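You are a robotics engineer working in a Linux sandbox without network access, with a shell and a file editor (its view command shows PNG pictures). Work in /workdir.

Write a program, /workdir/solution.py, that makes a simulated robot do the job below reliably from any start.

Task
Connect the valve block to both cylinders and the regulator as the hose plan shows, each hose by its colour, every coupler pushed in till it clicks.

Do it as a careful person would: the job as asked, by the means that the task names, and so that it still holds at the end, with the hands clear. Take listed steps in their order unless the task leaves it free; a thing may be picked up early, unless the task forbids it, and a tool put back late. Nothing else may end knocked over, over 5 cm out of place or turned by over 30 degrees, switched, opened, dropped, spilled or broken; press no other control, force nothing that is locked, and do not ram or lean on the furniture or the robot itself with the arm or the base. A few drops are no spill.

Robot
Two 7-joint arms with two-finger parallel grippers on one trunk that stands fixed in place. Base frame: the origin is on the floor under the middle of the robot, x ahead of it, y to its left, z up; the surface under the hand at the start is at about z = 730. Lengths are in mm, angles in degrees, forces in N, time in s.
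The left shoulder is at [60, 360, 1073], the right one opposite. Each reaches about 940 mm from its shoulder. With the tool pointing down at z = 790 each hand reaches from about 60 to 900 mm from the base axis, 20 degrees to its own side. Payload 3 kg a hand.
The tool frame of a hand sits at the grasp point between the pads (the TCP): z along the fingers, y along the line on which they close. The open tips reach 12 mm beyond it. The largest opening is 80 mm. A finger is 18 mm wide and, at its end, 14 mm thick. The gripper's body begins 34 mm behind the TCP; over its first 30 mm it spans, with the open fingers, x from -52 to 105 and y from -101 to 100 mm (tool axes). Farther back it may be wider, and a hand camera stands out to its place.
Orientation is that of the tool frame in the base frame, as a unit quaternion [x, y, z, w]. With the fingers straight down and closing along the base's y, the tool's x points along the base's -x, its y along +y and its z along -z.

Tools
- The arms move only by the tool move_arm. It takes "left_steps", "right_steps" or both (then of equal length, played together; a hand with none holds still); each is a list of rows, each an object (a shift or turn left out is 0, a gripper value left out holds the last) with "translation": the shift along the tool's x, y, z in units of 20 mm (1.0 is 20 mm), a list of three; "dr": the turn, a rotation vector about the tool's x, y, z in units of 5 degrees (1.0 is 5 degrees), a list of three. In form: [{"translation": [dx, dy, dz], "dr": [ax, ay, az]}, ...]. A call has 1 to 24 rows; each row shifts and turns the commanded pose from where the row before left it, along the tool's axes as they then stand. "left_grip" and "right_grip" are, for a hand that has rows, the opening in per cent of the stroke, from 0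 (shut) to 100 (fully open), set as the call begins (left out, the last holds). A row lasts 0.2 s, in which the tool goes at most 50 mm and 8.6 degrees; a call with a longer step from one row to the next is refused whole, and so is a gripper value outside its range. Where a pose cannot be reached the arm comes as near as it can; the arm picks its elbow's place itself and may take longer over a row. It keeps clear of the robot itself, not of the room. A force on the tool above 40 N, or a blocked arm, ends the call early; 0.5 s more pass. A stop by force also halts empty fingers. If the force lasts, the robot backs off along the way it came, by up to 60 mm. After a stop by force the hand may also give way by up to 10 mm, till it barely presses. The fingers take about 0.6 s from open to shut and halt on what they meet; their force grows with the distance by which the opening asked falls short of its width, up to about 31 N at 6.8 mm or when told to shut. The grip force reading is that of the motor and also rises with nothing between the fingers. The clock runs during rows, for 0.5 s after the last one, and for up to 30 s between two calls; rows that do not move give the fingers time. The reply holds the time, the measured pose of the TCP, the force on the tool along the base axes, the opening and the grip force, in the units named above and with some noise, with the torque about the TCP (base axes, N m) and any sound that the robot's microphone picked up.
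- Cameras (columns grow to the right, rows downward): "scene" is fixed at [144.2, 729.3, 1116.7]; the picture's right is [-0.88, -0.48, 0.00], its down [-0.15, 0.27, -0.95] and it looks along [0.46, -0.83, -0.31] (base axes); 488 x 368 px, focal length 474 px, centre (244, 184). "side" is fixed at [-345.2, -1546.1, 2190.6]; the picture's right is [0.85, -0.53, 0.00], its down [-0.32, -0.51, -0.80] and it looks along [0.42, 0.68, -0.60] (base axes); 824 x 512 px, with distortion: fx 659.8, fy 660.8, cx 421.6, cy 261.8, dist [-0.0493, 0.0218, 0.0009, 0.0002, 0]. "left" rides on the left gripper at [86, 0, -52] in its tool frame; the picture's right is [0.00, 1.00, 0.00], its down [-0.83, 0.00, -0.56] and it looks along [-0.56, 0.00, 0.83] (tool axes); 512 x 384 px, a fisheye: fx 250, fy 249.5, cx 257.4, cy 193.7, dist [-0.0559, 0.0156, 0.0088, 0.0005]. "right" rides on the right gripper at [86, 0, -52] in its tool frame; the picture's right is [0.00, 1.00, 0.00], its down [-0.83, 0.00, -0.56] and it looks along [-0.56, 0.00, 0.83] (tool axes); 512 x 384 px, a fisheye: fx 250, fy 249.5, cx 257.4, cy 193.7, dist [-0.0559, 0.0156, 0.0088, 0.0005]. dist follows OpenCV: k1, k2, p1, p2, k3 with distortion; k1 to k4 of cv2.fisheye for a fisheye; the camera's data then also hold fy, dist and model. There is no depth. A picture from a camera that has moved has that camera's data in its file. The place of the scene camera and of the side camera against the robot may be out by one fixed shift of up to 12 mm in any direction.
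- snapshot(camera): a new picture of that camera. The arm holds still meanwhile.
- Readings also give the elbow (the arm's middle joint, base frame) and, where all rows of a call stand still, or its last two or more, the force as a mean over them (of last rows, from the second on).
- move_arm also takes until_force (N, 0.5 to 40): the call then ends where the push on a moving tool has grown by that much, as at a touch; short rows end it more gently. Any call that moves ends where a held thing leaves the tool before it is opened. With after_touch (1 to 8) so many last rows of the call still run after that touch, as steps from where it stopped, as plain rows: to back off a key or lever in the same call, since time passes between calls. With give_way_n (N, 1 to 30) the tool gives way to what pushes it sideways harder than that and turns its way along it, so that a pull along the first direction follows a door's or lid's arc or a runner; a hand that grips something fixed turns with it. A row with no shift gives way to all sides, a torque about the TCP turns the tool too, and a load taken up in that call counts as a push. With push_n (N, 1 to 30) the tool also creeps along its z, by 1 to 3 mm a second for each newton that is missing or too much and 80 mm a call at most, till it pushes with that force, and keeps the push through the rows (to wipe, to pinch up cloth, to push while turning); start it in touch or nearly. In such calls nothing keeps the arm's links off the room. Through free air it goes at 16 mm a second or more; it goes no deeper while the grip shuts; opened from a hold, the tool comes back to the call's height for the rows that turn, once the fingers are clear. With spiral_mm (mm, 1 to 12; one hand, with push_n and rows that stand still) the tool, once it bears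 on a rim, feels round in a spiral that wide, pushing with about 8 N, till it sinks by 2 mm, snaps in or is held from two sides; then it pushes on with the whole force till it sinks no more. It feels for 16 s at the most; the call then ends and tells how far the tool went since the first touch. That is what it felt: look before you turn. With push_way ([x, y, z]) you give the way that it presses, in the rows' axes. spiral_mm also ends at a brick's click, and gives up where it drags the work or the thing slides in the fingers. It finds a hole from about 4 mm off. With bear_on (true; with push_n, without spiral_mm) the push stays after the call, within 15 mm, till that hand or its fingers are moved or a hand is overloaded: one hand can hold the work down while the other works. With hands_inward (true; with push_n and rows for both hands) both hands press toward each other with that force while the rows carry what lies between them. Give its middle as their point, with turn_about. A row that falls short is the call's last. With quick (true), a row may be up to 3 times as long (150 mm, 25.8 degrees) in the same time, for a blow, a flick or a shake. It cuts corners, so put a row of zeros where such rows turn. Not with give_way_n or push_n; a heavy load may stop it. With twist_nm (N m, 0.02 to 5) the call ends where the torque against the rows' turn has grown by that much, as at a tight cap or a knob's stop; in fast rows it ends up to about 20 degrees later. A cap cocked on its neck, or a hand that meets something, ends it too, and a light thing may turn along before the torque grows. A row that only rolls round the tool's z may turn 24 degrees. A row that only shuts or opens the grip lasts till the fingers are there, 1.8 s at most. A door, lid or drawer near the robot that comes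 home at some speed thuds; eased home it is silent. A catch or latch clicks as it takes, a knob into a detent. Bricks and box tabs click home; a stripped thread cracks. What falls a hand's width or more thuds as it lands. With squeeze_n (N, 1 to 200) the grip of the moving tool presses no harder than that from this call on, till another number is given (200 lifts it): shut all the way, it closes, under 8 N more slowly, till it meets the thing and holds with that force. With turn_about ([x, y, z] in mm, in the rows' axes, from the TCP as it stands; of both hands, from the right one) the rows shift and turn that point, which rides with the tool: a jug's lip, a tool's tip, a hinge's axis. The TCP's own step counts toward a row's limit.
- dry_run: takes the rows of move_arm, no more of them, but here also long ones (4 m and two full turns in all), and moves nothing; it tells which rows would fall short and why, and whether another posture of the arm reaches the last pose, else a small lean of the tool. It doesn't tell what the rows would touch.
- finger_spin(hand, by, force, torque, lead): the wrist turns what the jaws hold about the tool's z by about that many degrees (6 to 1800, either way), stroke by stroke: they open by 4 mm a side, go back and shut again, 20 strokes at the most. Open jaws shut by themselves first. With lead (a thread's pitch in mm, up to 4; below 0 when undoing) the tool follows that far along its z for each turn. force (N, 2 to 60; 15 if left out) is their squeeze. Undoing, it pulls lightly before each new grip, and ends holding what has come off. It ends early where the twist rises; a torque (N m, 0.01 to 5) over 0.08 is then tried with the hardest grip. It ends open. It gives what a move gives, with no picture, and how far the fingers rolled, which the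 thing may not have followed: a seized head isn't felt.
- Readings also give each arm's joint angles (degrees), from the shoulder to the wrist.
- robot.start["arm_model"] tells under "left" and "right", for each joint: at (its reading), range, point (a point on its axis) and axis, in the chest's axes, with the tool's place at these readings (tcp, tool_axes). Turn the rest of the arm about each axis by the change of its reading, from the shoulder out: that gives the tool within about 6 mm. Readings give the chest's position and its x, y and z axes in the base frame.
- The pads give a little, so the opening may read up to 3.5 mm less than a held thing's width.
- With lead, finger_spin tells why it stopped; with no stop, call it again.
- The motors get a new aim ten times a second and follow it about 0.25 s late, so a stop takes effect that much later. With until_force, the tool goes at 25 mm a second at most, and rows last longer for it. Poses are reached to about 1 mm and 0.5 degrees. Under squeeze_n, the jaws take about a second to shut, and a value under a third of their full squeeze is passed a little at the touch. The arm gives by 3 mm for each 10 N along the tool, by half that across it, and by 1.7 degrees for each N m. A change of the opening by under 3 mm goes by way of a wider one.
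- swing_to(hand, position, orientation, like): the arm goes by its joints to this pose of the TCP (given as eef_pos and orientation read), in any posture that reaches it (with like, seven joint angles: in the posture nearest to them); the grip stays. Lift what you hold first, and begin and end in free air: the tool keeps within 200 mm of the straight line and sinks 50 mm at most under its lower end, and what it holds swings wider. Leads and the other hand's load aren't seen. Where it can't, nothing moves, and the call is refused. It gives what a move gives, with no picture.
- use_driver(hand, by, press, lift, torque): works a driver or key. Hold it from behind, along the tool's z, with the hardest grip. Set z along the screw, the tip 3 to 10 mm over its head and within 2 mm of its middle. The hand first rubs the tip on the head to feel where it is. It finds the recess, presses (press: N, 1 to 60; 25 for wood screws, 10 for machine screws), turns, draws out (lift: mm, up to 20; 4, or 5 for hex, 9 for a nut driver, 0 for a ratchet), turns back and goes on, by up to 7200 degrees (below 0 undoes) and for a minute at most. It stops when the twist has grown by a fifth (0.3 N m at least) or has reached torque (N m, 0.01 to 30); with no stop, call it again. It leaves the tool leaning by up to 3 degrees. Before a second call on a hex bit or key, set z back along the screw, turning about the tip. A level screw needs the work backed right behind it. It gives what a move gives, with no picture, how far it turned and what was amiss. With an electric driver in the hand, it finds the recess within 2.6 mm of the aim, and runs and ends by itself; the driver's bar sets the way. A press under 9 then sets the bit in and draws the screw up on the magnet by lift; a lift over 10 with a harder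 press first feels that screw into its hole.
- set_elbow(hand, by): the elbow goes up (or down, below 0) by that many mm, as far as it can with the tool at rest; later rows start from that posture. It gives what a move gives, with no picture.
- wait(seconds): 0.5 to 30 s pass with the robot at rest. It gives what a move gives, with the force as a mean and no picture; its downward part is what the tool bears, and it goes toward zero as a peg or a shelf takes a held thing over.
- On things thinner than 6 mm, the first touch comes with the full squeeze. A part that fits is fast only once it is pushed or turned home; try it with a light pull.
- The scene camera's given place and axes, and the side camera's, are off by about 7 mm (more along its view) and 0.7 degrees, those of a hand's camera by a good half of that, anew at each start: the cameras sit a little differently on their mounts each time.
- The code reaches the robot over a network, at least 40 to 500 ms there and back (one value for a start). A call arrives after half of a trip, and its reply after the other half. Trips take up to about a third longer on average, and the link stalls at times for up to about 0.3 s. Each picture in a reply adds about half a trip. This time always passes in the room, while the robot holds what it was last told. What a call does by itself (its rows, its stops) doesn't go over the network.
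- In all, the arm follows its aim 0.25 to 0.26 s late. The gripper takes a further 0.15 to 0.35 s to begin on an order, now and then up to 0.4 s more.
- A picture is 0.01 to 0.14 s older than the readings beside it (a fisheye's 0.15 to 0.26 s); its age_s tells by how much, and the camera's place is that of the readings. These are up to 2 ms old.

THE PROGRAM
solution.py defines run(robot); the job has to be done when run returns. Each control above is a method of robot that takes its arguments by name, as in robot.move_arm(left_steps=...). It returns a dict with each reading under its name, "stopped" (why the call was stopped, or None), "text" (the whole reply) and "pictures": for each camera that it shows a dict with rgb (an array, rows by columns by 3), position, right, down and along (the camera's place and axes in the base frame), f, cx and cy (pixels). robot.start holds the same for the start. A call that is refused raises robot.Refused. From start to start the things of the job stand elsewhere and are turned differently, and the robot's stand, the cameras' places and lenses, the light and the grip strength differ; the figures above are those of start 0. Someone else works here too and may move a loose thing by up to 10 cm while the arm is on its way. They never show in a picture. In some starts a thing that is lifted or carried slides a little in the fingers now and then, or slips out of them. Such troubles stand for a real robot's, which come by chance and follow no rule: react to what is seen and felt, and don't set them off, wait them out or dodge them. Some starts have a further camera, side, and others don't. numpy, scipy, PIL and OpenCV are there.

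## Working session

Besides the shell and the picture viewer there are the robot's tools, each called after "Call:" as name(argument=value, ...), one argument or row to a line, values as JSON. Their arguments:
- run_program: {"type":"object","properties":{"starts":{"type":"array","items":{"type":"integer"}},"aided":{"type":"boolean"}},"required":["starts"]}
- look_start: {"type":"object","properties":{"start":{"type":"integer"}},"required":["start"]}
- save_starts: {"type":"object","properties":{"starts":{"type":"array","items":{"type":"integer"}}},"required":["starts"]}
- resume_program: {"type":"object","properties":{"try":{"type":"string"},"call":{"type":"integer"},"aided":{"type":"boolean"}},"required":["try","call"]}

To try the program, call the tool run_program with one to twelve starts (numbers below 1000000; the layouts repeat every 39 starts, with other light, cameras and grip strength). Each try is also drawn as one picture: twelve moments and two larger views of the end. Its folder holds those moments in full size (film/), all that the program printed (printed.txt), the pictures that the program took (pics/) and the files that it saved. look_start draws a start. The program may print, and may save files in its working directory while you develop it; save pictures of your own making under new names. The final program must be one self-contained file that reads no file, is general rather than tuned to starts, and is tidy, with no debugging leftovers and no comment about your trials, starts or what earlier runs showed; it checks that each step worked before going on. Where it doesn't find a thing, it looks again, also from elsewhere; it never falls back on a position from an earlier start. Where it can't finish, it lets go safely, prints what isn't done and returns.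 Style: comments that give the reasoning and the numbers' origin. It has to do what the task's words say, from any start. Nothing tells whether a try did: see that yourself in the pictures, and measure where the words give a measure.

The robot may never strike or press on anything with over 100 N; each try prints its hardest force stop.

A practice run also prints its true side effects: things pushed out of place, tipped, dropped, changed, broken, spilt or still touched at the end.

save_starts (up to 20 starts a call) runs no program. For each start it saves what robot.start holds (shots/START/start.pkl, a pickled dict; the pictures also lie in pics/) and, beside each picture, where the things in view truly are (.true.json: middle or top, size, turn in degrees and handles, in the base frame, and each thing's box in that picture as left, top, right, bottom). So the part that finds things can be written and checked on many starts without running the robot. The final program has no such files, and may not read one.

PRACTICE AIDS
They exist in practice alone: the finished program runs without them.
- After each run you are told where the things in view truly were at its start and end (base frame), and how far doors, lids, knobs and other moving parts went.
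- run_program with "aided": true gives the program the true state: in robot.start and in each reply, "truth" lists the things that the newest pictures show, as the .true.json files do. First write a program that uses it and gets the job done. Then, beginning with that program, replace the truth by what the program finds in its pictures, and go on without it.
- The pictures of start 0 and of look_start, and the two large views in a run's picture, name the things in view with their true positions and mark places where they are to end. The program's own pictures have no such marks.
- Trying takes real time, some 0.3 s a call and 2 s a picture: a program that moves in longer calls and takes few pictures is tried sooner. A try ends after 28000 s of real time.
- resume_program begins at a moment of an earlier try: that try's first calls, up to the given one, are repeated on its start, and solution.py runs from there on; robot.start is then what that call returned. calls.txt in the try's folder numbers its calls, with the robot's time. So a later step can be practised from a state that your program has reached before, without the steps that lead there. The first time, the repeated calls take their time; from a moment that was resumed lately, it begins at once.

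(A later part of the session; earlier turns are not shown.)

```bash
cd /workdir; cat src/d_rig.py src/e_colour.py src/f_plan.py src/g_table.py
```

```text
# ---------------------------------------------------------------------------- the rig

def find_rig(views):
    """The rig's rough (x, y, z, yaw), from views whose frame is still the table's; or None.

    Every place at the ports' height is scored for a blue ring on a plain face; the row of
    ten ports is then slid and turned over that map.
    """
    cell = 2.0
    xs, ys = np.arange(500, 900, cell), np.arange(-850, 750, cell)
    x, y = np.meshgrid(xs, ys, indexing="ij")
    points = np.stack([x, y, 0 * x + PORT_Z], -1)
    rings = np.zeros(x.shape, np.float32)
    for view in views:
        blue, uv = view.blueness(), view.project(points)
        left, up = view.project(points + [0, 1, 0]) - uv, view.project(points + [0, 0, 1]) - uv
        spokes = [a * left + b * up for a, b in heading(np.arange(0, 360, 45))]
        ring = np.mean([sample(blue, uv + 7 * spoke) for spoke in spokes], 0)
        face = np.array([sample(blue, uv + 15 * spoke) for spoke in spokes])
        rings = np.maximum(rings, ramp(ring - face.max(0), 0, 0.25) * (np.ptp(face, axis=0) < 0.4))
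    rings = ndimage.maximum_filter(rings, 3)
    best, rig = 5.5, None       # more than half of the ten rings must show
    for yaw in np.arange(-20, 20.1, 0.4):
        offsets = np.round(np.outer(PORT_Y, heading(yaw + 90)) / cell).astype(int)
        score = ndimage.uniform_filter(sum(np.roll(rings, -offset, (0, 1)) for offset in offsets), 3)
        i, j = np.unravel_index(score.argmax(), score.shape)
        if score[i, j] > best:
            best, rig = score[i, j], np.array([xs[i], ys[j], TABLE_Z, yaw])
    return rig


def find_ring(view, port):
    """The pixel at the middle of a port's ring, looked for within 14 mm; or None."""
    cell = 0.4
    span = np.arange(-27, 27.1, cell)
    y, z = np.meshgrid(span, span)
    ray = port - view.place
    if not view.shows(view.project(port + [0, 0, 10])) or ray[0] < 0.35 * np.linalg.norm(ray):
        return None
    patch = sample(view.blueness(), view.project(port + np.stack([0 * y, y, z], -1)))
    radius = np.hypot(y, z)[35:-35, 35:-35]
    ring = ramp(radius, RING_RADII[0] - 0.7, RING_RADII[0] + 0.7)
    ring *= ramp(radius, RING_RADII[1] + 0.7, RING_RADII[1] - 0.7)
    match = cv2.matchTemplate(patch, ring.astype(np.float32), cv2.TM_CCOEFF_NORMED)
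    if match.max() < 0.6:
        return None
    row, column = ndimage.center_of_mass(np.maximum(match - 0.93 * match.max(), 0))
    return view.project(port + [0, (column - 35) * cell, (row - 35) * cell])


def calibrate(arm, views):
    """Fit the rig's pose and the camera's seat to the rings; False if they fit badly."""
    for _ in range(2):      # the second round finds the rings in better rectified patches
        seen = [(view, port, find_ring(view, port)) for view in views for port in PORTS]
        seen = [item for item in seen if item[2] is not None]
        if len(seen) < 16:
            return False

        def misses(values):
            for view in views:
                view.place_camera(values[:4], values[4:])
            pixels = [view.project(port) - uv for view, port, uv in seen]
            # A ring is off by some 0.15 px, the seat by some 4 mm and 0.4 degrees.
            return np.r_[np.ravel(pixels) / 0.15, (values[2] - TABLE_Z) / 0.1, values[4:7] / 4, values[7:] / 0.5]

        fit = least_squares(misses, np.r_[arm.rig, arm.mount_error], x_scale="jac")
        fit = least_squares(misses, fit.x, loss="cauchy", f_scale=2, x_scale="jac")
        spread = np.median(np.abs(misses(fit.x)))
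    if spread > 3:
        return False
    arm.mount_error = fit.x[4:]
    arm.set_rig(fit.x[:4])
    return True


# ---------------------------------------------------------------------------- colours

# What red, yellow, green and blue add to a pixel's shares of R, G and B (a third each once
# the picture is divided by the table's colour), and what anything grey or black adds.
TINTS = np.array([[0.21, -0.11, -0.09], [0.11, 0.07, -0.17], [-0.13, 0.12, 0.02], [-0.22, -0.06, 0.29]], np.float32)
GREY_TINT = np.array([-0.04, -0.01, 0.06], np.float32)
METAL = len(COLOURS)


def classify(ratio, backdrop):
    """How surely each pixel is of each of COLOURS and, last, bare metal.

    `ratio` is the picture over the table's colour, `backdrop` the brightness round about.
    Black is dark or, where it glints, a dull grey; the shadows and blurred edges that line
    the coloured things look the same and are left out.
    """
    light = ratio.mean(-1) + 0.02
    tint = (ratio + 0.02) / (3 * light[..., None]) - 1 / 3
    sizes = np.linalg.norm(TINTS, axis=1)
    along = tint @ TINTS.T / sizes
    aligned = along / (np.linalg.norm(tint, axis=-1, keepdims=True) + 1e-6)
    colours = ramp(along / sizes, 0.28, 0.55) * ramp(aligned, 0.75, 0.9)
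    coloured = colours.max(-1)
    grey = ramp(tint @ GREY_TINT / (GREY_TINT @ GREY_TINT), 0.3, 0.7)
    black = ramp(ratio.max(-1) / backdrop - 0.4 * grey, 0.64, 0.46)
    black *= 1 - cv2.dilate(coloured, np.ones((5, 5)))
    return np.dstack([colours, black, grey * (1 - coloured) * (1 - black)])


# ---------------------------------------------------------------------------- the hose plan

# The share of R, G and B that the ink of each of COLOURS takes from the paper's white.
INKS = np.array([[0.08, 0.68, 0.68], [0.0, 0.12, 0.7], [0.68, 0.24, 0.55], [0.7, 0.42, 0.0], [0.7, 0.7, 0.7]])


def read_plan(view):
    """The colour that the plan gives each port, or None if the picture doesn't tell.

    The plan draws the ports to half scale as a row of dots, 239 mm up on a board that leans
    back by 25 degrees, and a line runs down from each dot. A comb with the ports' spacing is
    moved about until all its teeth lie on ink; the lines' colours are then read under them.
    """
    paper = cv2.morphologyEx(cv2.blur(view.rgb, (3, 3)), cv2.MORPH_CLOSE, np.ones((15, 15)))
    taken = cv2.GaussianBlur(np.maximum(1 - view.rgb / (paper + 1), 0), (0, 0), 0.8)
    ink = taken.max(-1)
    places = np.stack(np.meshgrid(np.arange(100, 300, 3), np.arange(-200, 200, 2)), -1).reshape(-1, 1, 2)
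    best = np.zeros(len(PORTS))
    for yaw in range(-16, 17, 2):
        dots = places + np.outer(0.505 * (PORT_Y - PORT_Y.mean()), heading(yaw + 90))
        teeth = np.array([view.project(np.insert(dots - 0.42 * down * heading(yaw), 2, 239 - 0.91 * down, -1))
                          for down in (0, 22, 34)])
        found = np.min([sample(ink, uv) for uv in teeth], 0) * view.shows(teeth[0])
        k = np.sqrt(found).sum(-1).argmax()
        if np.sqrt(found[k]).sum() > np.sqrt(best).sum():
            best, lines = found[k], sample(taken, teeth[1:, k])
    if best.min() < 0.15:
        return None
    upper, lower = (lines @ INKS.T / np.linalg.norm(INKS, axis=1)).argmax(-1)
    return upper if (upper == lower).all() and (np.bincount(upper, minlength=len(COLOURS)) == 2).all() else None


# ---------------------------------------------------------------------------- the table

# The map of the table has a cell to the millimetre; its rows run along x, its columns along y.
MAP_FROM, MAP_TO = np.array([-500, -610]), np.array([6, 545])
MAP_POINTS = np.stack(np.meshgrid(*map(np.arange, MAP_FROM, MAP_TO), [5], indexing="ij"), -1)[:, :, 0]


def map_values(layer, points):
    """A map's values at (..., 2) rig places."""
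    uv = (points - MAP_FROM)[..., ::-1].reshape(-1, points.shape[-2], 2)
    return sample(layer, uv).reshape(points.shape[:-1])


def patch(along, across, step=2.0):
    """A grid of (along, across) offsets over two ranges."""
    grids = [np.linspace(a, b, int((b - a) / step) + 1) for a, b in (along, across)]
    return np.stack(np.meshgrid(*grids), -1).reshape(-1, 2)


def laid(offsets, point, yaw):
    """The rig places of such offsets, about one or many points with their yaws."""
    point, yaw = np.asarray(point)[..., None, :], np.asarray(yaw)[..., None]
    return point + offsets[:, :1] * heading(yaw) + offsets[:, 1:] * heading(yaw + 90)


def mirrored(offsets):
    return np.vstack([offsets, offsets * [1, -1]])


def straight_run(coupler, count=RUN_POINTS):
    return coupler - RUN_STEP * np.outer(np.arange(count), [*heading(coupler[2]), 0])


class Sight:
    """What one view shows of the table, seen from straight above."""

    def __init__(self, view):
        uv = view.project(MAP_POINTS)
        self.place = view.place
        # The distance to each cell, counted longer the more aslant it is seen.
        self.range = np.where(view.shows(uv), ((MAP_POINTS - view.place) ** 2).sum(-1) / view.place[2], np.inf)
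        rgb = sample(view.rgb, uv)
        view.arm.table_colour = np.median(rgb[self.range < 2.2 * view.place[2]], 0)
        ratio = np.where(np.isfinite(self.range)[..., None], rgb / view.arm.table_colour, 1).astype(np.float32)
        backdrop = ndimage.percentile_filter(ratio[::4, ::4].mean(-1), 70, size=13)
        self.cover = classify(ratio, cv2.resize(backdrop, ratio.shape[1::-1]) + 0.01)

    def seen_over(self, port):
        """The (x, y, yaw) on the map of a plugged coupler, which is well above the table."""
        ray = port - [BODY_END, 0, 0] - self.place
        return np.r_[self.place[:2] + ray[:2] * (5 - self.place[2]) / ray[2], 0]


@dataclass
class End:
    """A loose end of a hose.

    Its run is (x, y, yaw toward the tip) every RUN_STEP from the coupler's middle on.
    """
    colour: int
    run: np.ndarray
    seen: bool          # False if the coupler is hidden, and guessed from the hose's run
    far: np.ndarray = None      # where the hose's other coupler is


class Table:
    """The hoses and loose couplers on the table, each cell as its nearest sight shows it."""

    # The look of a coupler: (offsets, weight of its colour, weight of bare metal).
    PATTERN = (
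        (patch((-12, 12), (-7, 7)), 1.0, 0.0),                      # hexagon
        (mirrored(patch((-14, 14), (10, 14))), -0.5, 0.0),          # table beside it
        (patch((15, 19), (-10, 10)), -0.25, 0.0),                   # its front shoulder
        (patch((-19, -15), (-10, 10)), -0.25, 0.0),                 # its rear shoulder
        (patch((16, 24), (-2, 2)), 0.0, 0.15),                      # tip
        (patch((-21, -15), (-2, 2)), 0.0, 0.15),                    # ferrule
        (patch((-40, -26), (-2, 2)), 0.35, 0.0),                    # hose
        (patch((28, 42), (-4, 4)), -0.2, 0.0),                      # no hose beyond the tip
    )

    def __init__(self, sights, plan, filled):
        nearest = np.argmin([sight.range for sight in sights], 0)
        cover = sum(sight.cover * (nearest == k)[..., None] for k, sight in enumerate(sights))
        self.layers = [cv2.GaussianBlur(layer, (0, 0), 0.8) for layer in cv2.split(cover)]
        self.hoses = {}     # the loose ends of each colour
        for colour in np.unique(plan[~filled]):
            ports = PORTS[filled & (plan == colour)]
            ends = [End(colour, self.trace(colour, place), True) for place in self.find_couplers(colour)[:2 - len(ports)]]
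            if len(ports):
                sight = min(sights, key=lambda sight: abs(sight.place[1] - ports[0, 1]))
                ends = ends or [self.hidden_end(colour, self.trace(colour, sight.seen_over(ports[0])))]
                ends[0].far = ports[0, :2] - [BODY_END, 0]
            elif ends:
                ends += [self.hidden_end(colour, ends[0].run)] * (2 - len(ends))
                ends[0].far, ends[1].far = ends[1].run[0, :2], ends[0].run[0, :2]
            if ends:
                self.hoses[colour] = ends

    def likeness(self, colour, point, yaw):
        score = 0
        for offsets, own, metal in self.PATTERN:
            layer = self.layers[colour if own else METAL]
            score = score + (own or metal) * map_values(layer, laid(offsets, point, yaw)).mean(-1)
        return score

    def find_couplers(self, colour):
        """The (x, y, yaw) where the pattern fits, best first; tried where the colour is wide."""
        width, fits = cv2.GaussianBlur(self.layers[colour], (0, 0), 5), []
        peaks = np.argwhere((width > 0.55) & (width == cv2.dilate(width, np.ones((15, 15)))))
        for peak in sorted(peaks, key=lambda peak: -width[tuple(peak)])[:10]:
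            best = np.r_[peak + MAP_FROM, 0.0]
            for shift, turns in ((3.0, np.arange(-180, 180, 12)), (1.5, np.arange(-9, 10, 3)), (0.5, np.arange(-3, 4))):
                shifts = shift * np.arange(-2, 3)
                tries = best + np.stack(np.meshgrid(shifts, shifts, turns), -1).reshape(-1, 3)
                scores = self.likeness(colour, tries[:, :2], tries[:, 2])
                best = tries[scores.argmax()]
            fits.append((scores.max(), best))
        kept = []
        for score, place in sorted(fits, key=lambda fit: -fit[0]):
            if score > 0.95 and all(np.linalg.norm(place[:2] - other[:2]) > 14 for other in kept):
                kept.append(place)
        return kept

    def trace(self, colour, coupler):
        """The run of a hose from its coupler's (x, y, yaw), by a beam search.

        Other colours count for a little, which carries the search under crossing hoses.
        """
        own = cv2.GaussianBlur(self.layers[colour], (0, 0), 1.5)
        worth = np.maximum(own, 0.3 * np.max(self.layers[:METAL], 0))
        turns = np.arange(-12.0, 13, 4)
        runs, scores = straight_run(coupler, 6)[None], np.zeros(1)
        while runs.shape[1] < RUN_POINTS:
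            yaws = runs[:, -1, 2:] + turns
            points = runs[:, -1:, :2] - RUN_STEP * heading(yaws)
            totals = (scores[:, None] + map_values(worth, points) - (turns / 24) ** 2).ravel()
            states = np.dstack([points, yaws]).reshape(-1, 3)
            order = np.argsort(-totals)
            firsts = np.unique(np.round(states[order] / [1.5, 1.5, 4]), axis=0, return_index=True)[1]
            kept = order[np.sort(firsts)[:60]]
            runs, scores = np.hstack([runs[kept // len(turns)], states[kept, None]]), totals[kept]
        support = np.cumsum(map_values(own, runs[:1, :, :2])[0] - 0.15)
        run = runs[0, :max(support.argmax(), 5) + 1]
        run[:, 2] = ndimage.uniform_filter1d(run[:, 2], 5, mode="nearest")
        return run

    @staticmethod
    def hidden_end(colour, run):
        """The far end of a run, taking the hose to go straight on where it isn't seen."""
        back = run[::-1] + [0, 0, 180]
        missing = RUN_POINTS - len(run)
        coupler = np.r_[back[0, :2] + missing * RUN_STEP * heading(back[0, 2]), back[0, 2]]
        return End(colour, np.vstack([straight_run(coupler, missing), back]), False)

    def lies_on(self, upper, lower):
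        """Whether one hose crosses over another: the lower one's colour has the deeper gap.

        Black isn't told well beside a colour, so there the colour's gap alone decides.
        """
        runs = [self.hoses[colour][0].run[6:-5, :2] for colour in (upper, lower)]
        near = np.linalg.norm(runs[0][:, None] - runs[1], axis=-1) < 4.5
        if not near.any():
            return False
        least = [0.5 if COLOURS[colour] == "black" else map_values(self.layers[colour], run[None, close]).min()
                 for colour, run, close in zip((upper, lower), runs, (near.any(1), near.any(0)))]
        return least[0] > least[1]
```

```bash
cd /workdir; cat src/h_planner.py
```

```text
# ---------------------------------------------------------------------------- choosing a step

# A plugged hose loops out to 235 from the ports. The lanes lie beyond that, and far enough
# apart for the open fingers, which reach 27 to either side of a coupler.
LANES = (-410, -365, -320, -275, -230)
# From this far off the ports, the gripper's 202 mm bar clears any plugged coupler.
FREE_X = -145.0
# A coupler is plugged holding it 7 behind its middle, which leaves the tip free.
GRIP_BEHIND, GRIP_OPENING, PINCH_OPENING = 7.0, 26.0, 18.0

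# The gripper's low points as (ahead, aside, behind the TCP), felt out against the blocks.
OUTLINE = np.array(
    [(a, y, 34) for a in (-18, 18) for y in np.linspace(-101, 101, 15)]         # bar
    + [(a, y, 44) for a in np.linspace(24, 52, 8) for y in (-18, 0, 18)]        # bump on its back
    + [(a, y, 43) for a in (-45, -65, -85, -105) for y in (-30, -10, 10, 30)]   # camera
    + [(a, y, -12) for a in (-9, 9) for y in (-14, 0, 14)])                     # fingertips


def table_pose(point, yaw, lean):
    """The pose in which the fingertips just touch the table."""
    return tool_pose([*point, np.abs(heading(lean)) @ [12.5, 8]], yaw, lean)


def seated_pose(port, lean):
    """Where the TCP is when a coupler that was gripped on the table is home in a port."""
    return shifted(table_pose([-BODY_END - GRIP_BEHIND, PORT_Y[port]], 0, lean), z=PORT_Z - LYING_Z)


def fits(pose, filled):
    """Whether the gripper can come down to a pose beside the rig and the plugged couplers."""
    plugs = [[FERRULE_END - BODY_END - 2, y - 9, y + 9, PORT_Z + 9] for y in PORT_Y[filled]]
    front, right, left, top = np.vstack([RIG_BOXES, *plugs]).T
    x, y, z = (pose[:3] + OUTLINE @ rotation(*pose[3:]).T).T[..., None]
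    return not np.any((x > front - 4) & (y > right - 4) & (y < left + 4) & (z < top + 1))


def pulled_run(far, yaw, pull=10.0):
    """The run of a hose that is drawn straight, dragging its far end along a little."""
    return straight_run(np.r_[far + (SPAN + pull) * heading(yaw), yaw])


def bent_run(far, straight, bend):
    """The run of a plugged hose that leaves its port straight and then bends with a radius of 120."""
    yaws = 180 - bend * ramp(RUN_STEP * np.arange(RUN_POINTS), straight, straight + 120 * np.radians(abs(bend)))
    return np.c_[far + RUN_STEP * np.cumsum(heading(yaws), 0), yaws][::-1]


def swing(start, finish, pivot, lift):
    """The way of a hand that lifts a hose, swings it about its far end and lays it down.

    A lifted hose spans less, so the hand keeps nearer by a fifth of the lift.
    """
    way = np.linspace(start, finish, 4)
    before, after = (start[:2] - pivot) @ [1, 1j], (finish[:2] - pivot) @ [1, 1j]
    bearings = np.angle(before, deg=True) + np.linspace(0, np.angle(after / before, deg=True), 4)
    way[:, :2] = pivot + (np.linspace(abs(before), abs(after), 4)[:, None] - lift / 5) * heading(bearings)
    return [start, *shifted(way, z=lift), finish]


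@dataclass
class Step:
    """What to do next. The hand comes down on the table at the first pose of the way."""
    cost: float
    kind: str
    colour: int
    arm: Arm
    way: list
    opening: float
    port: int = None
    lane: float = None


def cheapest(steps):
    return min(filter(None, steps), key=lambda step: step.cost, default=None)


class Planner:
    """Weighs the steps that the table allows.

    A step that was tried before costs more each time, so that another gets its turn.
    """

    def __init__(self, job, table):
        self.job, self.table, self.hoses = job, table, table.hoses
        self.anything = np.max(table.layers, 0)
        self.others = [np.max(table.layers[:k] + table.layers[k + 1:METAL], 0) for k in range(METAL)]

    def depth(self, colour):
        return -self.hoses[colour][0].run[:, 0].mean()

    def lay_out(self):
        """A step that brings a hose into its lane; None when all lie in theirs.

        The lanes fill from the outside in, with the uppermost and outermost hose first.
        """
        lanes = self.job.lanes
        waiting = [colour for colour in self.hoses if colour not in lanes]
        load = {lower: sum(self.table.lies_on(upper, lower) for upper in waiting if upper != lower) for lower in waiting}
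        for colour in [*lanes, *sorted(waiting, key=lambda colour: (load[colour], -self.depth(colour)))]:
            if colour not in self.hoses or sum(step.colour == colour for step in self.job.spent) >= 7:
                continue
            lane = lanes[colour] if colour in lanes else LANES[len(lanes)]
            inmost = FREE_X if lane == LANES[-1] else lane + 25
            steps = []
            for end in self.hoses[colour]:
                if not lane - 25 < end.run[0, 0] < inmost:
                    # The last swing should be the smaller one, as it leaves the hose straighter.
                    yaw = np.degrees(np.arccos(np.clip((lane - end.far[0]) / SPAN, -0.9, 0.9)))
                    run = pulled_run(end.far, np.copysign(yaw, end.run[0, 1] - end.far[1]))
                    steps += [self.shift(end, [(abs(lane - end.far[0]) / 100, run)], 20 if load.get(colour) else 85),
                              self.rake(end, 8)]
            if not steps:
                lanes[colour] = lane
            elif step := cheapest(steps):
                step.lane = lane
                return step
        return None

    def connect(self):
        """A step toward plugging: a hose that is begun comes first, then the innermost."""
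        best = None
        for rank, colour in enumerate(sorted(self.hoses, key=lambda colour: (len(self.hoses[colour]), self.depth(colour)))):
            base = 18 * rank
            best = cheapest([best] + [self.plug(end, base) for end in self.hoses[colour]])
            if best is None or best.cost > base + 6:
                for end in self.hoses[colour]:
                    best = cheapest([best, self.shift(end, self.better_runs(end, base + 6), 70), self.rake(end, base + 12)])
        return best

    def area(self, layer, offsets, place):
        """The square millimetres that a layer covers in a patch about an (x, y, yaw)."""
        return 4 * map_values(layer, laid(offsets, place[:2], place[2])).sum(-1)

    def repeats(self, kind, colour, point):
        """How often this kind of step was spent on this hose, the more so at this place."""
        return sum(1 if np.linalg.norm(step.way[0][:2] - point[:2]) < 15 else 0.3
                   for step in self.job.spent if (step.kind, step.colour) == (kind, colour))

    def lies_bare(self, end, index):
        """Whether the hose shows at a point of its run, and is down on the table there."""
        point = end.run[index, :2]
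        aloft = len(self.hoses[end.colour]) == 1 and np.linalg.norm(point - end.far) < 160
        return not aloft and map_values(self.table.layers[end.colour], point[None, None])[0, 0] > 0.4

    def side_of(self, end):
        """1 if this end is to go into its hose's left port, -1 for the right one."""
        left, right = self.job.filled[self.job.plan == end.colour]
        return 1 if right or (not left and end.run[0, 1] > end.far[1]) else -1

    def plug_way(self, end, coupler):
        """The arm, poses and port for plugging an end that lies at (x, y, yaw); or None.

        The yaw is counted so that the hose forms a plain U. The valve and the regulator need
        the hand to lean back; at the cylinders it may stand upright, which reaches farther.
        """
        side, filled = self.side_of(end), self.job.filled
        port = np.flatnonzero(self.job.plan == end.colour)[::side][0]
        yaw = nearest_angle(coupler[2], 110 * side)
        for lean, arm in product((15, 6, -3), self.job.arms_near(PORT_Y[port])):
            way = [table_pose(coupler[:2] - GRIP_BEHIND * heading(yaw), yaw, lean), seated_pose(port, lean)]
            if fits(way[0], filled) and (lean == 15 or fits(way[1], filled)) and arm.reaches(*way):
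                return arm, way, port
        return None

    def plug(self, end, cost):
        coupler, others = end.run[0], self.others[end.colour]
        in_the_way = self.area(self.anything, mirrored(patch((-16, 2), (13, 27))), coupler)
        found = end.seen and in_the_way < 45 and self.plug_way(end, coupler)
        if not found:
            return None
        arm, way, port = found
        # On top of a hose the coupler would sit too high in the fingers.
        cost += in_the_way / 15 + self.area(others, patch((-30, 32), (-14, 14)), coupler) / 10
        if len(self.hoses[end.colour]) == 2:
            # A hose that is pushed rather than drawn along its lane buckles into the next.
            cost += max(SPAN + 45 + end.far[0] - self.side_of(end) * (PORT_Y[port] - end.far[1]), 0) / 40
        cost += 5 * self.repeats("plug", end.colour, way[0])
        return Step(cost, "plug", end.colour, arm, way, GRIP_OPENING, port=port)

    def better_runs(self, end, cost):
        """The best few (cost, run) in which an end would lie clear and could be plugged.

        The hose springs back a little, so each comes with a second run that must do as well.
        """
        side, coupler = self.side_of(end), end.run[0]
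        if len(self.hoses[end.colour]) == 1:
            pairs = [(bent_run(end.far, straight, side * bend), bent_run(end.far, straight, side * (bend - 15)))
                     for straight, bend in product(range(40, 201, 32), range(60, 121, 15))]
        else:
            chord = np.angle((coupler[:2] - end.far) @ [1, 1j], deg=True)
            pairs = [(pulled_run(end.far, chord + turn, pull),) for turn, pull in product(range(-40, 41, 8), (10, 80, 150))]
        room = ndimage.distance_transform_edt(self.others[end.colour] < 0.5).astype(np.float32)
        options = []
        for pair in pairs:
            x, y, _ = target = pair[0][0]
            distance = np.linalg.norm(target[:2] - coupler[:2])
            if LANES[0] - 20 < x < FREE_X - 15 and abs(y + 30) < 500 and distance > 25:
                clearance = min(map_values(room, run[None, :6, :2]).min() for run in pair)
                options.append((cost + distance / 100 + 8 * ramp(clearance, 50, 15), pair))
        good = ((cost, pair[0]) for cost, pair in sorted(options, key=lambda option: option[0])
                if all(self.plug_way(end, run[0]) for run in pair))
        return list(islice(good, 5))

    def holds(self, end):
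        """The best few (cost, index in the run, opening) to take hold of an end.

        The coupler is tall enough to be gripped by fingers that rest on a neighbouring hose;
        the hose itself needs bare table on both sides.
        """
        others, options = self.others[end.colour], []
        if end.seen:
            cost = self.area(self.anything, mirrored(patch((-9, 9), (13, 27))), end.run[0]) / 25
            options.append((cost + self.area(others, patch((-14, 14), (-10, 10)), end.run[0]) / 25, 0, GRIP_OPENING))
        for index, place in enumerate(end.run[:60]):
            if index > 6 and self.lies_bare(end, index):
                cost = 1 + index * RUN_STEP / 40 + self.area(others, patch((-10, 10), (-6, 6)), place) / 15
                cost += self.area(self.anything, mirrored(patch((-10, 10), (8, 24))), place) / 12
                options.append((cost, index, PINCH_OPENING))
        options = [(cost + 5 * self.repeats("shift", end.colour, end.run[index]), index, opening)
                   for cost, index, opening in options
                   if fits(table_pose(end.run[index, :2], nearest_angle(2 * end.run[index, 2], 0) / 2, 0), self.job.filled)]
        kept = []
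        for option in sorted(options):
            if all(abs(option[1] - other[1]) > 6 for other in kept):
                kept.append(option)
        return kept[:5]

    def shift(self, end, targets, lift):
        """Take hold of an end and lay it down in one of the (cost, run) given.

        The hand may face either way along the hose; facing the robot's middle it reaches best.
        """
        pairs = sorted(product(self.holds(end), targets), key=lambda pair: pair[0][0] + pair[1][0])
        for (cost, index, opening), (more, run) in pairs:
            here, there = end.run[index], run[index]
            for arm, lean in product(self.job.arms_near(here[1]), (0, 12, -12)):
                inward = -60 * arm.side
                for yaw in sorted(nearest_angle(here[2] + np.array([0, 180]), inward), key=lambda yaw: abs(yaw - inward)):
                    start = table_pose(here[:2], yaw, lean)
                    finish = table_pose(there[:2], yaw + nearest_angle(there[2] - here[2], 0), lean)
                    if fits(start, self.job.filled) and fits(finish, self.job.filled) and arm.reaches(start, finish):
                        return Step(cost + more, "shift", end.colour, arm, swing(start, finish, end.far, lift), opening)
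        return None

    def rake(self, end, cost):
        """Set the shut fingers down behind a hose at the rail and draw it out.

        About 100 mm from the coupler, the hose's end follows without swinging round. The hand
        leans far back, so that its body clears the blocks.
        """
        options = []
        for index, (x, y, yaw) in enumerate(end.run[:60]):
            if index < 10 or min(x, end.run[0, 0]) < FREE_X + 20 or abs(heading(yaw)[0]) > 0.75 or not self.lies_bare(end, index):
                continue
            edge = end.run[np.abs(end.run[:, 1] - y) < 15, 0].max()
            for gap in (14, 10, 7, 21, 28):
                start = table_pose([edge + gap, y], 0, 22)
                if fits(start, self.job.filled):
                    more = abs(index * RUN_STEP - 110) / 50 + abs(gap - 14) / 5 + 4 * self.repeats("rake", end.colour, start)
                    more += self.area(self.others[end.colour], patch((-8, 12), (-16, 16)), start[[0, 1, 3]]) / 25
                    options.append((cost + more, start))
        for cost, start in sorted(options, key=lambda option: option[0])[:8]:
            way = [start, np.r_[FREE_X, start[1:]]]
            for arm in self.job.arms_near(start[1]):
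                if arm.reaches(*way):
                    return Step(cost, "rake", end.colour, arm, way, 0)
        return None
```

```bash
cd /workdir; cat src/i_hands.py src/j_job.py src/z_debug.py
```

```text
# ---------------------------------------------------------------------------- doing a step

HOVER_Z = 125.0     # from here up the gripper may turn anywhere in front of the rig
LOW_Z = 42.0        # the fingertips are still above anything that lies on the table


def at_height(pose, z):
    return np.r_[pose[:2], z, pose[3:]]


def must(done, trouble):
    if not done:
        raise Setback(trouble)


def touch_down(arm, pose, opening):
    """Set the fingers gently on the table; how far above it they have come to rest."""
    must(arm.go(at_height(pose, HOVER_Z), opening=opening), "the arm didn't get there")
    must(arm.go(at_height(pose, LOW_Z), step=20), "the way down is blocked")
    arm.settle(at_height(pose, LOW_Z))
    for _ in range(2):      # the first stop may be for a hose that gives way
        if arm.travel(at_height(arm.aim, pose[2] + 3), step=5, until_force=5):
            arm.travel(at_height(arm.aim, pose[2] - 1), step=1, until_force=3)
            break
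    return arm.pose()[2] - pose[2]


def grip(arm, least, most):
    arm.still(4, opening=0)
    must(least < arm.width() < most, "the fingers didn't close on it alone")


def carry(arm, *poses, **options):
    width = arm.width()
    arrived = arm.go(*poses, **options)
    must(arm.width() > width - 2.5, "it slipped out of the fingers")
    must(arrived, "the arm was stopped")


def lay_down(arm, pose):
    """Lower what is held to a pose on the table, or till it rests on something."""
    arm.travel(at_height(pose, min(arm.aim[2], LOW_Z)), step=15)
    arm.travel(shifted(pose, z=2.5), step=5, until_force=5)


def let_go(arm, opening):
    """Open wide enough for any hose between the fingers to pass, and go straight up."""
    if opening:
        arm.still(3, opening=max(opening, arm.width() + 6))
    arm.aim = arm.pose()
    arm.travel(shifted(arm.aim, z=25), step=12)
    arm.travel(at_height(arm.aim, max(arm.aim[2], 150)), step=30)


def rake(job, step):
    arm, (start, finish) = step.arm, step.way
    must(touch_down(arm, start, 0) < 8, "the fingers didn't get down behind the hose")
    arm.travel(shifted(arm.pose(), z=1.5))
    drawn = arm.travel(shifted(finish, z=1.5), step=5, until_force=12)
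    arm.travel(shifted(arm.aim, x=5))
    must(drawn, "the hose is caught")


def shift(job, step):
    arm, (start, *aloft, finish) = step.arm, step.way
    pinch = step.opening == PINCH_OPENING
    must(touch_down(arm, start, step.opening) < (3 if pinch else 8), "something lies under the fingers")
    grip(arm, *((2.5, 8) if pinch else (12.5, 18.5)))
    # Among plugged hoses a tug could draw out a coupler, which takes 30 N.
    care = {"until_force": 8, "step": 5} if job.filled.any() and start[0] > LANES[-1] - 20 else {"step": 18}
    try:
        carry(arm, *aloft, **care)
    except Setback:
        finish = at_height(arm.aim, start[2])
        raise
    finally:
        lay_down(arm, finish)


def plug(job, step):
    arm, (start, seat) = step.arm, step.way
    must(touch_down(arm, start, GRIP_OPENING) < 3, "something lies under the fingers")
    grip(arm, 14.3, 17.5)
    seat = shifted(seat, z=arm.pose()[2] - start[2])
    # High up the hose passes over the earlier loops instead of pushing them.
    before = at_height(shifted(seat, x=-60), HOVER_Z)
    try:
        carry(arm, at_height(start, HOVER_Z), before, shifted(seat, x=-30, z=26), step=25)
        must(held_colour(arm) == step.colour, "it is another hose's coupler")
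        push_home(arm, seat)
    except Setback:
        if arm.width() > 2.5:
            if arm.aim[0] > before[0]:
                arm.go(np.r_[before[0], arm.aim[1:]], step=10)
            arm.go(at_height(arm.aim, HOVER_Z), at_height(start, HOVER_Z), step=25)
            lay_down(arm, start)
        raise
    job.filled[step.port] = True


def held_colour(arm):
    """The colour of the hose just behind the held coupler, which itself is in the shade."""
    view = arm.look()
    spots = np.insert(patch((-33, -24), (-3, 3), 1), 2, -4.5, 1)
    ratio = sample(view.rgb, view.project(arm.pose()[:3] + spots)[None]) / arm.table_colour
    shares = classify(ratio.astype(np.float32), 1.0)[0, :, :COLOURS.index("black")].mean(0)
    return shares.argmax() if shares.max() > 0.2 else COLOURS.index("black")


def press(arm, force, spiral):
    """Feel for the hole with the coupler's tip and push; whether it clicked."""
    arm.sounds = arm.sounds.replace("snap", "")
    arm.still(3, push_n=force, spiral_mm=spiral, push_way=(tool_axes(arm.aim).T @ [1, 0, 0]).tolist())
    arm.aim = arm.pose()
    must(arm.width() > 12, "it slipped out of the fingers")
    return "snap" in arm.sounds


def press_again(arm, seat):
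    """Grip a coupler anew that sticks in its port short of the click, and push harder."""
    for _ in range(2):
        arm.still(3, opening=21)
        arm.travel(shifted(seat, x=-5, z=-2), step=3)
        arm.settle(shifted(seat, x=-5, z=-2))
        grip(arm, 13, 18.5)
        if press(arm, 28, 3):
            return True
    return False


def push_home(arm, seat):
    front = shifted(seat, x=BODY_END - TIP_END - 6)
    for spiral in (7, 12):
        for force in (6, 10):
            if arm.travel(shifted(front, x=-6), front, step=5, until_force=force):
                break
        arm.settle(front)
        if press(arm, 20, spiral) or (arm.aim[0] > seat[0] - 8 and press_again(arm, seat)):
            return
        arm.travel(np.r_[front[0], arm.aim[1:]], step=5)
    raise Setback("the coupler didn't go in")


ACTIONS = {"plug": plug, "shift": shift, "rake": rake}


# ---------------------------------------------------------------------------- the job

def look_pose(x, y, height):
    """The pose that puts the camera about over a place, short of the rig's solid parts."""
    return tool_pose([min(x + 60, -25), y, height], 0, -20)


class Job:
    MOST_STEPS = 70

    def __init__(self, robot):
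        self.robot = robot
        self.arms = [Arm(robot, hand) for hand in HANDS]
        self.plan = None
        self.filled = np.zeros(len(PORTS), bool)
        self.lanes = {}     # the x of each hose's lane, till all are laid out
        self.spent = []     # the steps since a coupler last went in

    def arms_near(self, y):
        """Both arms, the one on that side of the robot first."""
        return self.arms if y + self.arms[0].rig[1] > 0 else self.arms[::-1]

    def stand_by(self, arm):
        """Take an arm out of the other's way, high at its own side."""
        pose = tool_pose((np.array([340, arm.side * 600, 1100]) - arm.rig[:3]) @ arm.rig_axes)
        if np.abs(arm.aim - pose).max() > 5:
            arm.go(pose)

    def make_way(self, arm, *poses):
        """Send the other arm aside unless it is well clear of these poses."""
        other = self.arms[arm is self.arms[0]]
        if any(arm.side * (pose[1] - other.aim[1]) < 380 for pose in poses):
            self.stand_by(other)

    def view_from(self, arm, pose):
        self.make_way(arm, pose)
        if np.abs(arm.aim - pose).max() > 5:
            arm.go(pose, rest=2)    # the rest rows outlast the lag of the arm and the picture
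        return arm.look()

    def set_up(self):
        views = [View(arm, self.robot.start["pictures"][arm.hand]) for arm in self.arms]
        rig = find_rig(views)
        for x, y, lean in ((450, 220, 0), (520, 330, 10), (560, 180, 20)):
            if rig is None:
                rig = find_rig([self.view_from(arm, tool_pose([x, arm.side * y, 330], 0, lean)) for arm in self.arms])
        if rig is None:
            raise Unfinished("the row of ports wasn't found")
        for arm in self.arms:
            arm.set_rig(rig)
        for arm in self.arms:
            self.stand_by(self.arms[arm is self.arms[0]])
            self.study_rig(arm)
        if self.plan is None:
            raise Unfinished("the hose plan couldn't be read")

    def study_rig(self, arm):
        """Read the plan, and look at the ports from near and far and from both sides."""
        side, views = arm.side, []
        y = side * 75 - 15
        for x, aside in ((-60, 0), (-30, -side * 70), (-30, side * 70)):
            if self.plan is None:
                self.plan = read_plan(self.view_from(arm, tool_pose([x, y + aside, 320], 0, 40)))
        for higher in (0, 30):
            for x, aside, z, yaw, lean in ((-130, 0, 190, 0, 22), (-70, 150, 120, 0, 22), (-110, -50, 130, -35, 5),
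                                           (-70, 60, 110, 35, 15), (-50, -20, 100, 0, 15)):
                views.append(self.view_from(arm, tool_pose([x - higher, y + side * aside, z + higher], side * yaw, lean)))
            found = calibrate(arm, views)
            arm.go(shifted(arm.aim, x=-60, z=100))
            if found:
                return
        raise Unfinished("the ports couldn't be measured")

    def survey(self):
        """Each hand looks at its half of the table, the one that worked last going first."""
        sights = []
        for arm in sorted(self.arms, key=lambda arm: arm.aim[2]):
            poses = [look_pose(x, arm.side * 240 - 30, 260) for x in (-140, -350)]
            for pose in sorted(poses, key=lambda pose: abs(pose[0] - arm.aim[0])):
                sights.append(Sight(self.view_from(arm, pose)))
            arm.reset_posture()
        return sights

    def next_step(self, sights):
        planner = Planner(self, Table(sights, self.plan, self.filled))
        step = self.lanes is not None and planner.lay_out()
        if not step and len(planner.hoses) == len(set(self.plan[~self.filled])):
            self.lanes = None
        return step or (planner.connect() if self.lanes is None else None)

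    def choose(self):
        """The next step, checked from close by; None if nothing more can be done."""
        sights = self.survey()
        further = [look_pose(x, y, 200) for x in (-380, -230, -70) for y in (-450, -200, 100, 380)]
        for _ in range(len(further) + 6):
            step = self.next_step(sights)
            if step is None:
                if not further:
                    return None
                pose = further.pop()
                arm = next((arm for arm in self.arms_near(pose[1]) if arm.reaches(pose)), None)
            elif any(sight.place[2] < 200 and np.linalg.norm(sight.place[:2] - step.way[0][:2]) < 90 for sight in sights):
                return step
            else:
                arm, pose = step.arm, look_pose(*step.way[0][:2], 150)
            if arm:
                sights.append(Sight(self.view_from(arm, pose)))
        return step

    def do(self, step):
        self.make_way(step.arm, *step.way)
        self.spent.append(step)
        if step.lane:
            self.lanes[step.colour] = step.lane
        try:
            ACTIONS[step.kind](self, step)
        except Setback as trouble:
            print(f"{step.kind} {COLOURS[step.colour]}: {trouble}")
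        let_go(step.arm, step.opening and 22)
        if step.port is not None and self.filled[step.port]:
            self.spent = []

    def check_ports(self):
        for y in (250, 45, -45, -230, -390):
            pose = tool_pose([-25, y, 140])
            self.view_from(self.arms_near(y)[0], pose)

    def work(self):
        while not self.filled.all():
            self.steps = getattr(self, "steps", 0) + 1
            if self.steps > self.MOST_STEPS:
                raise Unfinished("too many steps have failed")
            step = self.choose()
            if step is None:
                raise Unfinished("no loose coupler can be found or freed")
            self.do(step)
        self.check_ports()


def run(robot):
    job = Job(robot)
    try:
        job.set_up()
        job.work()
    except Unfinished as reason:
        left = ", ".join(name for name, filled in zip(PORT_NAMES, job.filled) if not filled)
        print(f"Not finished, as {reason}. Ports without a hose: {left}.")
    for arm in sorted(job.arms, key=lambda arm: arm.aim[2]):
        job.stand_by(arm)


# ======================= DEBUG =======================
import pickle, time as _time
LOG = []
_PAL = np.array([[230,30,30],[240,210,0],[0,170,60],[30,90,255],[0,0,0],[200,170,230]], np.float32)
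def _r(x, n=0): return np.round(np.asarray(x, float), n).tolist() if n else np.round(np.asarray(x, float)).astype(int).tolist()
_STATE = dict(n=0, table=None, t=0)
def _out(*a):
    with open('detail.txt', 'a') as f: print(*a, file=f)
def _draw(T, step):
    L = np.dstack(T.layers); im = np.clip(255*(1-L.sum(-1, keepdims=True)), 0, 255) + L@_PAL
    im = np.ascontiguousarray(np.clip(im, 0, 255).astype(np.uint8))
    px = lambda p: (np.round((np.asarray(p)-MAP_FROM)[..., ::-1])).astype(np.int32)
    for e in sum(T.hoses.values(), []):
        cv2.polylines(im, [px(laid(np.array([[-13,-9],[13,-9],[26,0],[13,9],[-13,9]]), e.run[0,:2], e.run[0,2]))], True, (255,0,255) if e.seen else (0,200,200), 1)
        for p in e.run[::3]: cv2.circle(im, tuple(px(p[:2]).tolist()), 1, (255,255,255), -1)
    if step:
        for p, c in ((step.way[0], (255,120,0)), (step.way[-1], (0,200,200))):
            cv2.polylines(im, [px(laid(np.array([[-9,-27],[9,-27],[9,27],[-9,27]]), p[:2], p[3]))], True, c, 2)
        cv2.polylines(im, [px(np.array(step.way)[:, :2])], False, (255,120,0), 1)
    im = np.ascontiguousarray(im[::-1, ::-1])
    if step: cv2.putText(im, f"{_STATE['n']} {step.kind} {COLOURS[step.colour]} {step.arm.hand[0]} {step.cost:.1f}", (10, 495), 0, 1.1, (0,0,0), 2)
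    return im
_pinit = Planner.__init__
def _pi(self, job, table): _STATE['table'] = table; _pinit(self, job, table)
Planner.__init__ = _pi
_best = Job.next_step
def _pbest(self, sights):
    t = _time.process_time(); s = _best(self, sights)
    _out('  plan', s and (s.kind, COLOURS[s.colour], s.arm.hand, round(float(s.cost), 1), _r(s.way[0][[0,1,3,4]])), 'cpu', round(_time.process_time()-t, 1))
    return s
Job.next_step = _pbest
_look = Arm.look
def _alook(self):
    r = self.listen(self.robot.snapshot(camera=self.hand))
    pic = dict(r['pictures'][self.hand]); v = View(self, pic)
    pic = dict(pic, rgb=cv2.imencode('.jpg', pic['rgb'][..., ::-1], [1, 97, cv2.IMWRITE_JPEG_SAMPLING_FACTOR, cv2.IMWRITE_JPEG_SAMPLING_FACTOR_444])[1])
    LOG.append(dict(n=_STATE['n'], hand=self.hand, pic=pic, truth=r.get('truth'), pose=self.pose(), width=self.width(), filled=_STATE['job'].filled.copy(), aim=self.aim.copy(), table=self.table_colour, lanes=dict(_STATE['job'].lanes) if _STATE['job'].lanes is not None else None, plan=_STATE['job'].plan))
    return v
Arm.look = _alook
_call = Arm.call
def _acall(self, rows, opening=None, **o):
    r = _call(self, rows, opening, **o); _STATE['t'] = r['time_s']
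    extra = [l for l in r['text'].split('\n') if not l.startswith(('left_', 'right_', 'time_s', 'chest'))]
    _out('    ', r['time_s'], self.hand[0], len(rows), {k: v for k, v in o.items() if k != 'push_way'}, opening, _r(self.pose(), 1), 'F', _r(self.force(), 1), 'w', self.width(), 'j', _r(self.read('joint angles')), ' | '.join(extra)[:330])
    if 'spiral_mm' in o: _STATE['sp'].append(('+' if 'snap' in r['text'] else 'NO') + str(_r(self.pose()[:3] - _STATE['step'].way[-1][:3])).replace(' ', ''))
    if 'pop' in r['text'] or 'thud' in r['text']: print('HEARD', [l for l in extra if 'heard' in l])
    return r
Arm.call = _acall
_do = Job.do
def _jdo(self, step):
    cv2.imwrite(f"map{_STATE['n']:02d}.png", _draw(_STATE['table'], step)[..., ::-1])
    _out('STEP', _STATE['n'], step.kind, COLOURS[step.colour], step.arm.hand, step.port, _r(step.way[0]), _r(step.way[-1]))
    _STATE.update(step=step, sp=[]); _do(self, step)
    print(f"{_STATE['n']}{step.kind[0]}{'rygbk'[step.colour]}{''.join(_STATE['sp'])}", end=' ')
    _STATE['n'] += 1
Job.do = _jdo
_init = Job.__init__
def _jinit(self, robot): _STATE['job'] = self; _init(self, robot)
Job.__init__ = _jinit
_run = run
def run(robot):
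    try:
        _run(robot)
        if _STATE['job'].plan is not None:
            j = _STATE['job']; cv2.imwrite(f"map{_STATE['n']:02d}.png", _draw(_STATE['table'], None)[..., ::-1])
    finally:
        j = _STATE['job']
        pickle.dump(dict(log=LOG, start=robot.start, plan=j.plan, cal={a.hand: (a.rig, a.mount_error) for a in j.arms}), open('log.pkl', 'wb'))
```

```bash
cd /workdir; for s in 1 10 28; do echo == $s; cat runs/014_start$s/printed.txt | cut -c1-900; ls runs/014_start$s | head -50 | tr '\n' ' '; done; cat dev/det.sh; cat dev/maps.py; cat dev/lib.py; nproc
```

```text
== 1
0sy shift yellow: the arm was stopped
1sy 2sk 3sk 4sk 5sk 6sb 7sb 8sr 9sr 10sb 11rg 12sg 13sg 14pg+[0,0,0] 15pg+[-1,0,1] 16pr+[-1,0,0] 17sr 18sr 19sr 20sr 21pr+[0,0,0] 22pb+[1,-1,1] 23pk+[-1,0,0] 24sk 25pk+[3,0,-1] 26py+[0,-1,1] 27py+[0,-1,0] Not finished, as no loose coupler can be found or freed. Ports without a hose: AIR.
calls.txt detail.txt film film.png log.pkl map00.png map01.png map02.png map03.png map04.png map05.png map06.png map07.png map08.png map09.png map10.png map11.png map12.png map13.png map14.png map15.png map16.png map17.png map18.png map19.png map20.png map21.png map22.png map23.png map24.png map25.png map26.png map27.png map28.png pics printed.txt solution.py == 10
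shift yellow: the arm was stopped
0sy 1sy 2rb 3sb shift blue: the fingers didn't close on it alone
4sb shift blue: the fingers didn't close on it alone
5sb 6sb 7sk 8sk 9sr 10sr 11sr 12rg 13sg 14sg 15sg 16pg+[1,2,0] 17sg 18pg+[0,-1,0] 19pr+[-1,2,-1] 20pr+[2,2,0] 21pk+[2,-1,0] 22sk 23pk+[0,-1,-1] 24pbNO[-1,-1,-3]+[0,-1,0] 25py+[-2,1,0] 26sy 27sy 28py+[1,0,0] Not finished, as no loose coupler can be found or freed. Ports without a hose: AIR.
calls.txt detail.txt film film.png log.pkl map00.png map01.png map02.png map03.png map04.png map05.png map06.png map07.png map08.png map09.png map10.png map11.png map12.png map13.png map14.png map15.png map16.png map17.png map18.png map19.png map20.png map21.png map22.png map23.png map24.png map25.png map26.png map27.png map28.png map29.png pics printed.txt solution.py == 28
0sy 1sy 2sk 3sk 4sr 5sr 6rg 7sg 8sg 9rb shift blue: the way down is blocked
10sb 11sb 12sb 13pb+[-1,0,2] 14pb+[-1,0,0] 15pg+[-3,2,0] 16pg+[4,2,1] 17pr+[1,0,0] 18pr+[2,2,0] 19pk+[2,0,2] shift black: the way down is blocked
20sk 
calls.txt detail.txt film film.png map00.png map01.png map02.png map03.png map04.png map05.png map06.png map07.png map08.png map09.png map10.png map11.png map12.png map13.png map14.png map15.png map16.png map17.png map18.png map19.png map20.png pics printed.txt solution.py # det.sh run from to
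awk -v a="$2" -v b="$3" '/^STEP/{n=$2} n>=a && n<=b && n!=""' runs/$1/detail.txt | sed -E 's/(left|right) joints allow[^|]*\|?//; s/stops so far[^|]*\|?//; s/the (left|right) tool went since the first touch://; s/stopped in row ([0-9]+) \((left|right) hand\):/stop\1/; s/; the commanded.*//; s/the force on the tool changed by as much as was asked/touch/; s/None //; s/\{\} //; s/^ +//' | cut -c1-${4:-220}
import sys,cv2,numpy as np
sys.path.insert(0,'/workdir')
from dev.show import sheet
run=sys.argv[1]; ns=[]
for t in sys.argv[2].split(','):
    if '-' in t: a,b=t.split('-'); ns+=range(int(a),int(b)+1)
    else: ns.append(int(t))
import os
ims=[cv2.imread(f'/workdir/runs/{run}/map{n:02d}.png')[...,::-1] for n in ns if os.path.exists(f'/workdir/runs/{run}/map{n:02d}.png')]
sheet(ims,int(sys.argv[3]) if len(sys.argv)>3 else 3,float(sys.argv[4]) if len(sys.argv)>4 else 0.45)
import pickle, sys, glob, numpy as np
sys.path.insert(0,'/workdir')
src=''.join(open(f).read() for f in sorted(glob.glob('/workdir/src/[a-y]_*.py')))
open('/workdir/dev/sol.py','w').write(src)
from dev.sol import *
class FakeRobot:
    def __init__(s,start): s.start=start
    class Refused(Exception): pass
def load(run):
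    d=pickle.load(open(f'/workdir/runs/{run}/log.pkl','rb'))
    rb=FakeRobot(d['start']); arms={h:Arm(rb,h) for h in HANDS}
    for h,a in arms.items():
        a.mount_error=d['cal'][h][1]; a.set_rig(d['cal'][h][0])
    return d,arms
PAL=np.array([[230,30,30],[240,210,0],[0,170,60],[30,90,255],[0,0,0],[200,170,230]],np.float32)
def draw(T,extra=None):
    L=np.dstack(T.layers); im=np.clip(255*(1-L.sum(-1,keepdims=True)),0,255)+L@PAL
    im=np.ascontiguousarray(np.clip(im,0,255).astype(np.uint8))
    px=lambda p:(np.round((np.asarray(p)-MAP_FROM)[...,::-1])).astype(np.int32)
    for e in T.ends:
        cv2.polylines(im,[px(laid(np.array([[-13,-9],[13,-9],[26,0],[13,9],[-13,9]]),e.point,e.yaw))],True,(255,0,255),1)
        for p in e.run[::2]: cv2.circle(im,tuple(px(p[:2]).tolist()),1,(255,255,255) ,-1)
        cv2.circle(im,tuple(px(e.run[-1,:2]).tolist()),5,(255,120,0),1)
    if extra: extra(im,px)
    return im[::-1,::-1]
def truth_ends(a,truth):
    out=[]
    for x in truth or []:
        if 'coupler' in x['name']:
            c=(x['centre']-a.rig[:3])@a.rig_axes; yaw=x['yaw']+90-a.rig[3]
            out.append((COLOURS.index(x['name'].split()[0]),c[:2]-1.5*heading(yaw),yaw,c[2]))
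    return out
def compare(a,T,truth,near=None):
    res=[]
    for c,p,yaw,z in truth_ends(a,truth):
        if near is not None and np.linalg.norm(p-near)>100: continue
        es=[e for e in T.ends if e.colour==c and np.linalg.norm(e.point-p)<25]
        if not es: res.append((c,np.nan,np.nan,np.nan,0,z)); continue
        e=es[0]; d=e.point-p
        res.append((c,d@heading(yaw),d@heading(yaw+90),nearest_angle(e.yaw-yaw,0),e.score,z))
    return res
def view_of(arms,e):
    pic=dict(e['pic']); pic['rgb']=cv2.imdecode(pic['rgb'],1)[...,::-1] if pic['rgb'].ndim<3 else pic['rgb']
    return View(arms[e['hand']],pic)
def job_of(d,arms):
    job=Job(FakeRobot(d['start'])); job.arms=[arms[h] for h in HANDS]; job.plan=d['plan']; return job
def sights_of(d,arms,n):
    es=[e for e in d['log'] if e['n']==n and e['pose'][4]<-15]
    return [Sight(view_of(arms,e)) for e in es],es
2
```

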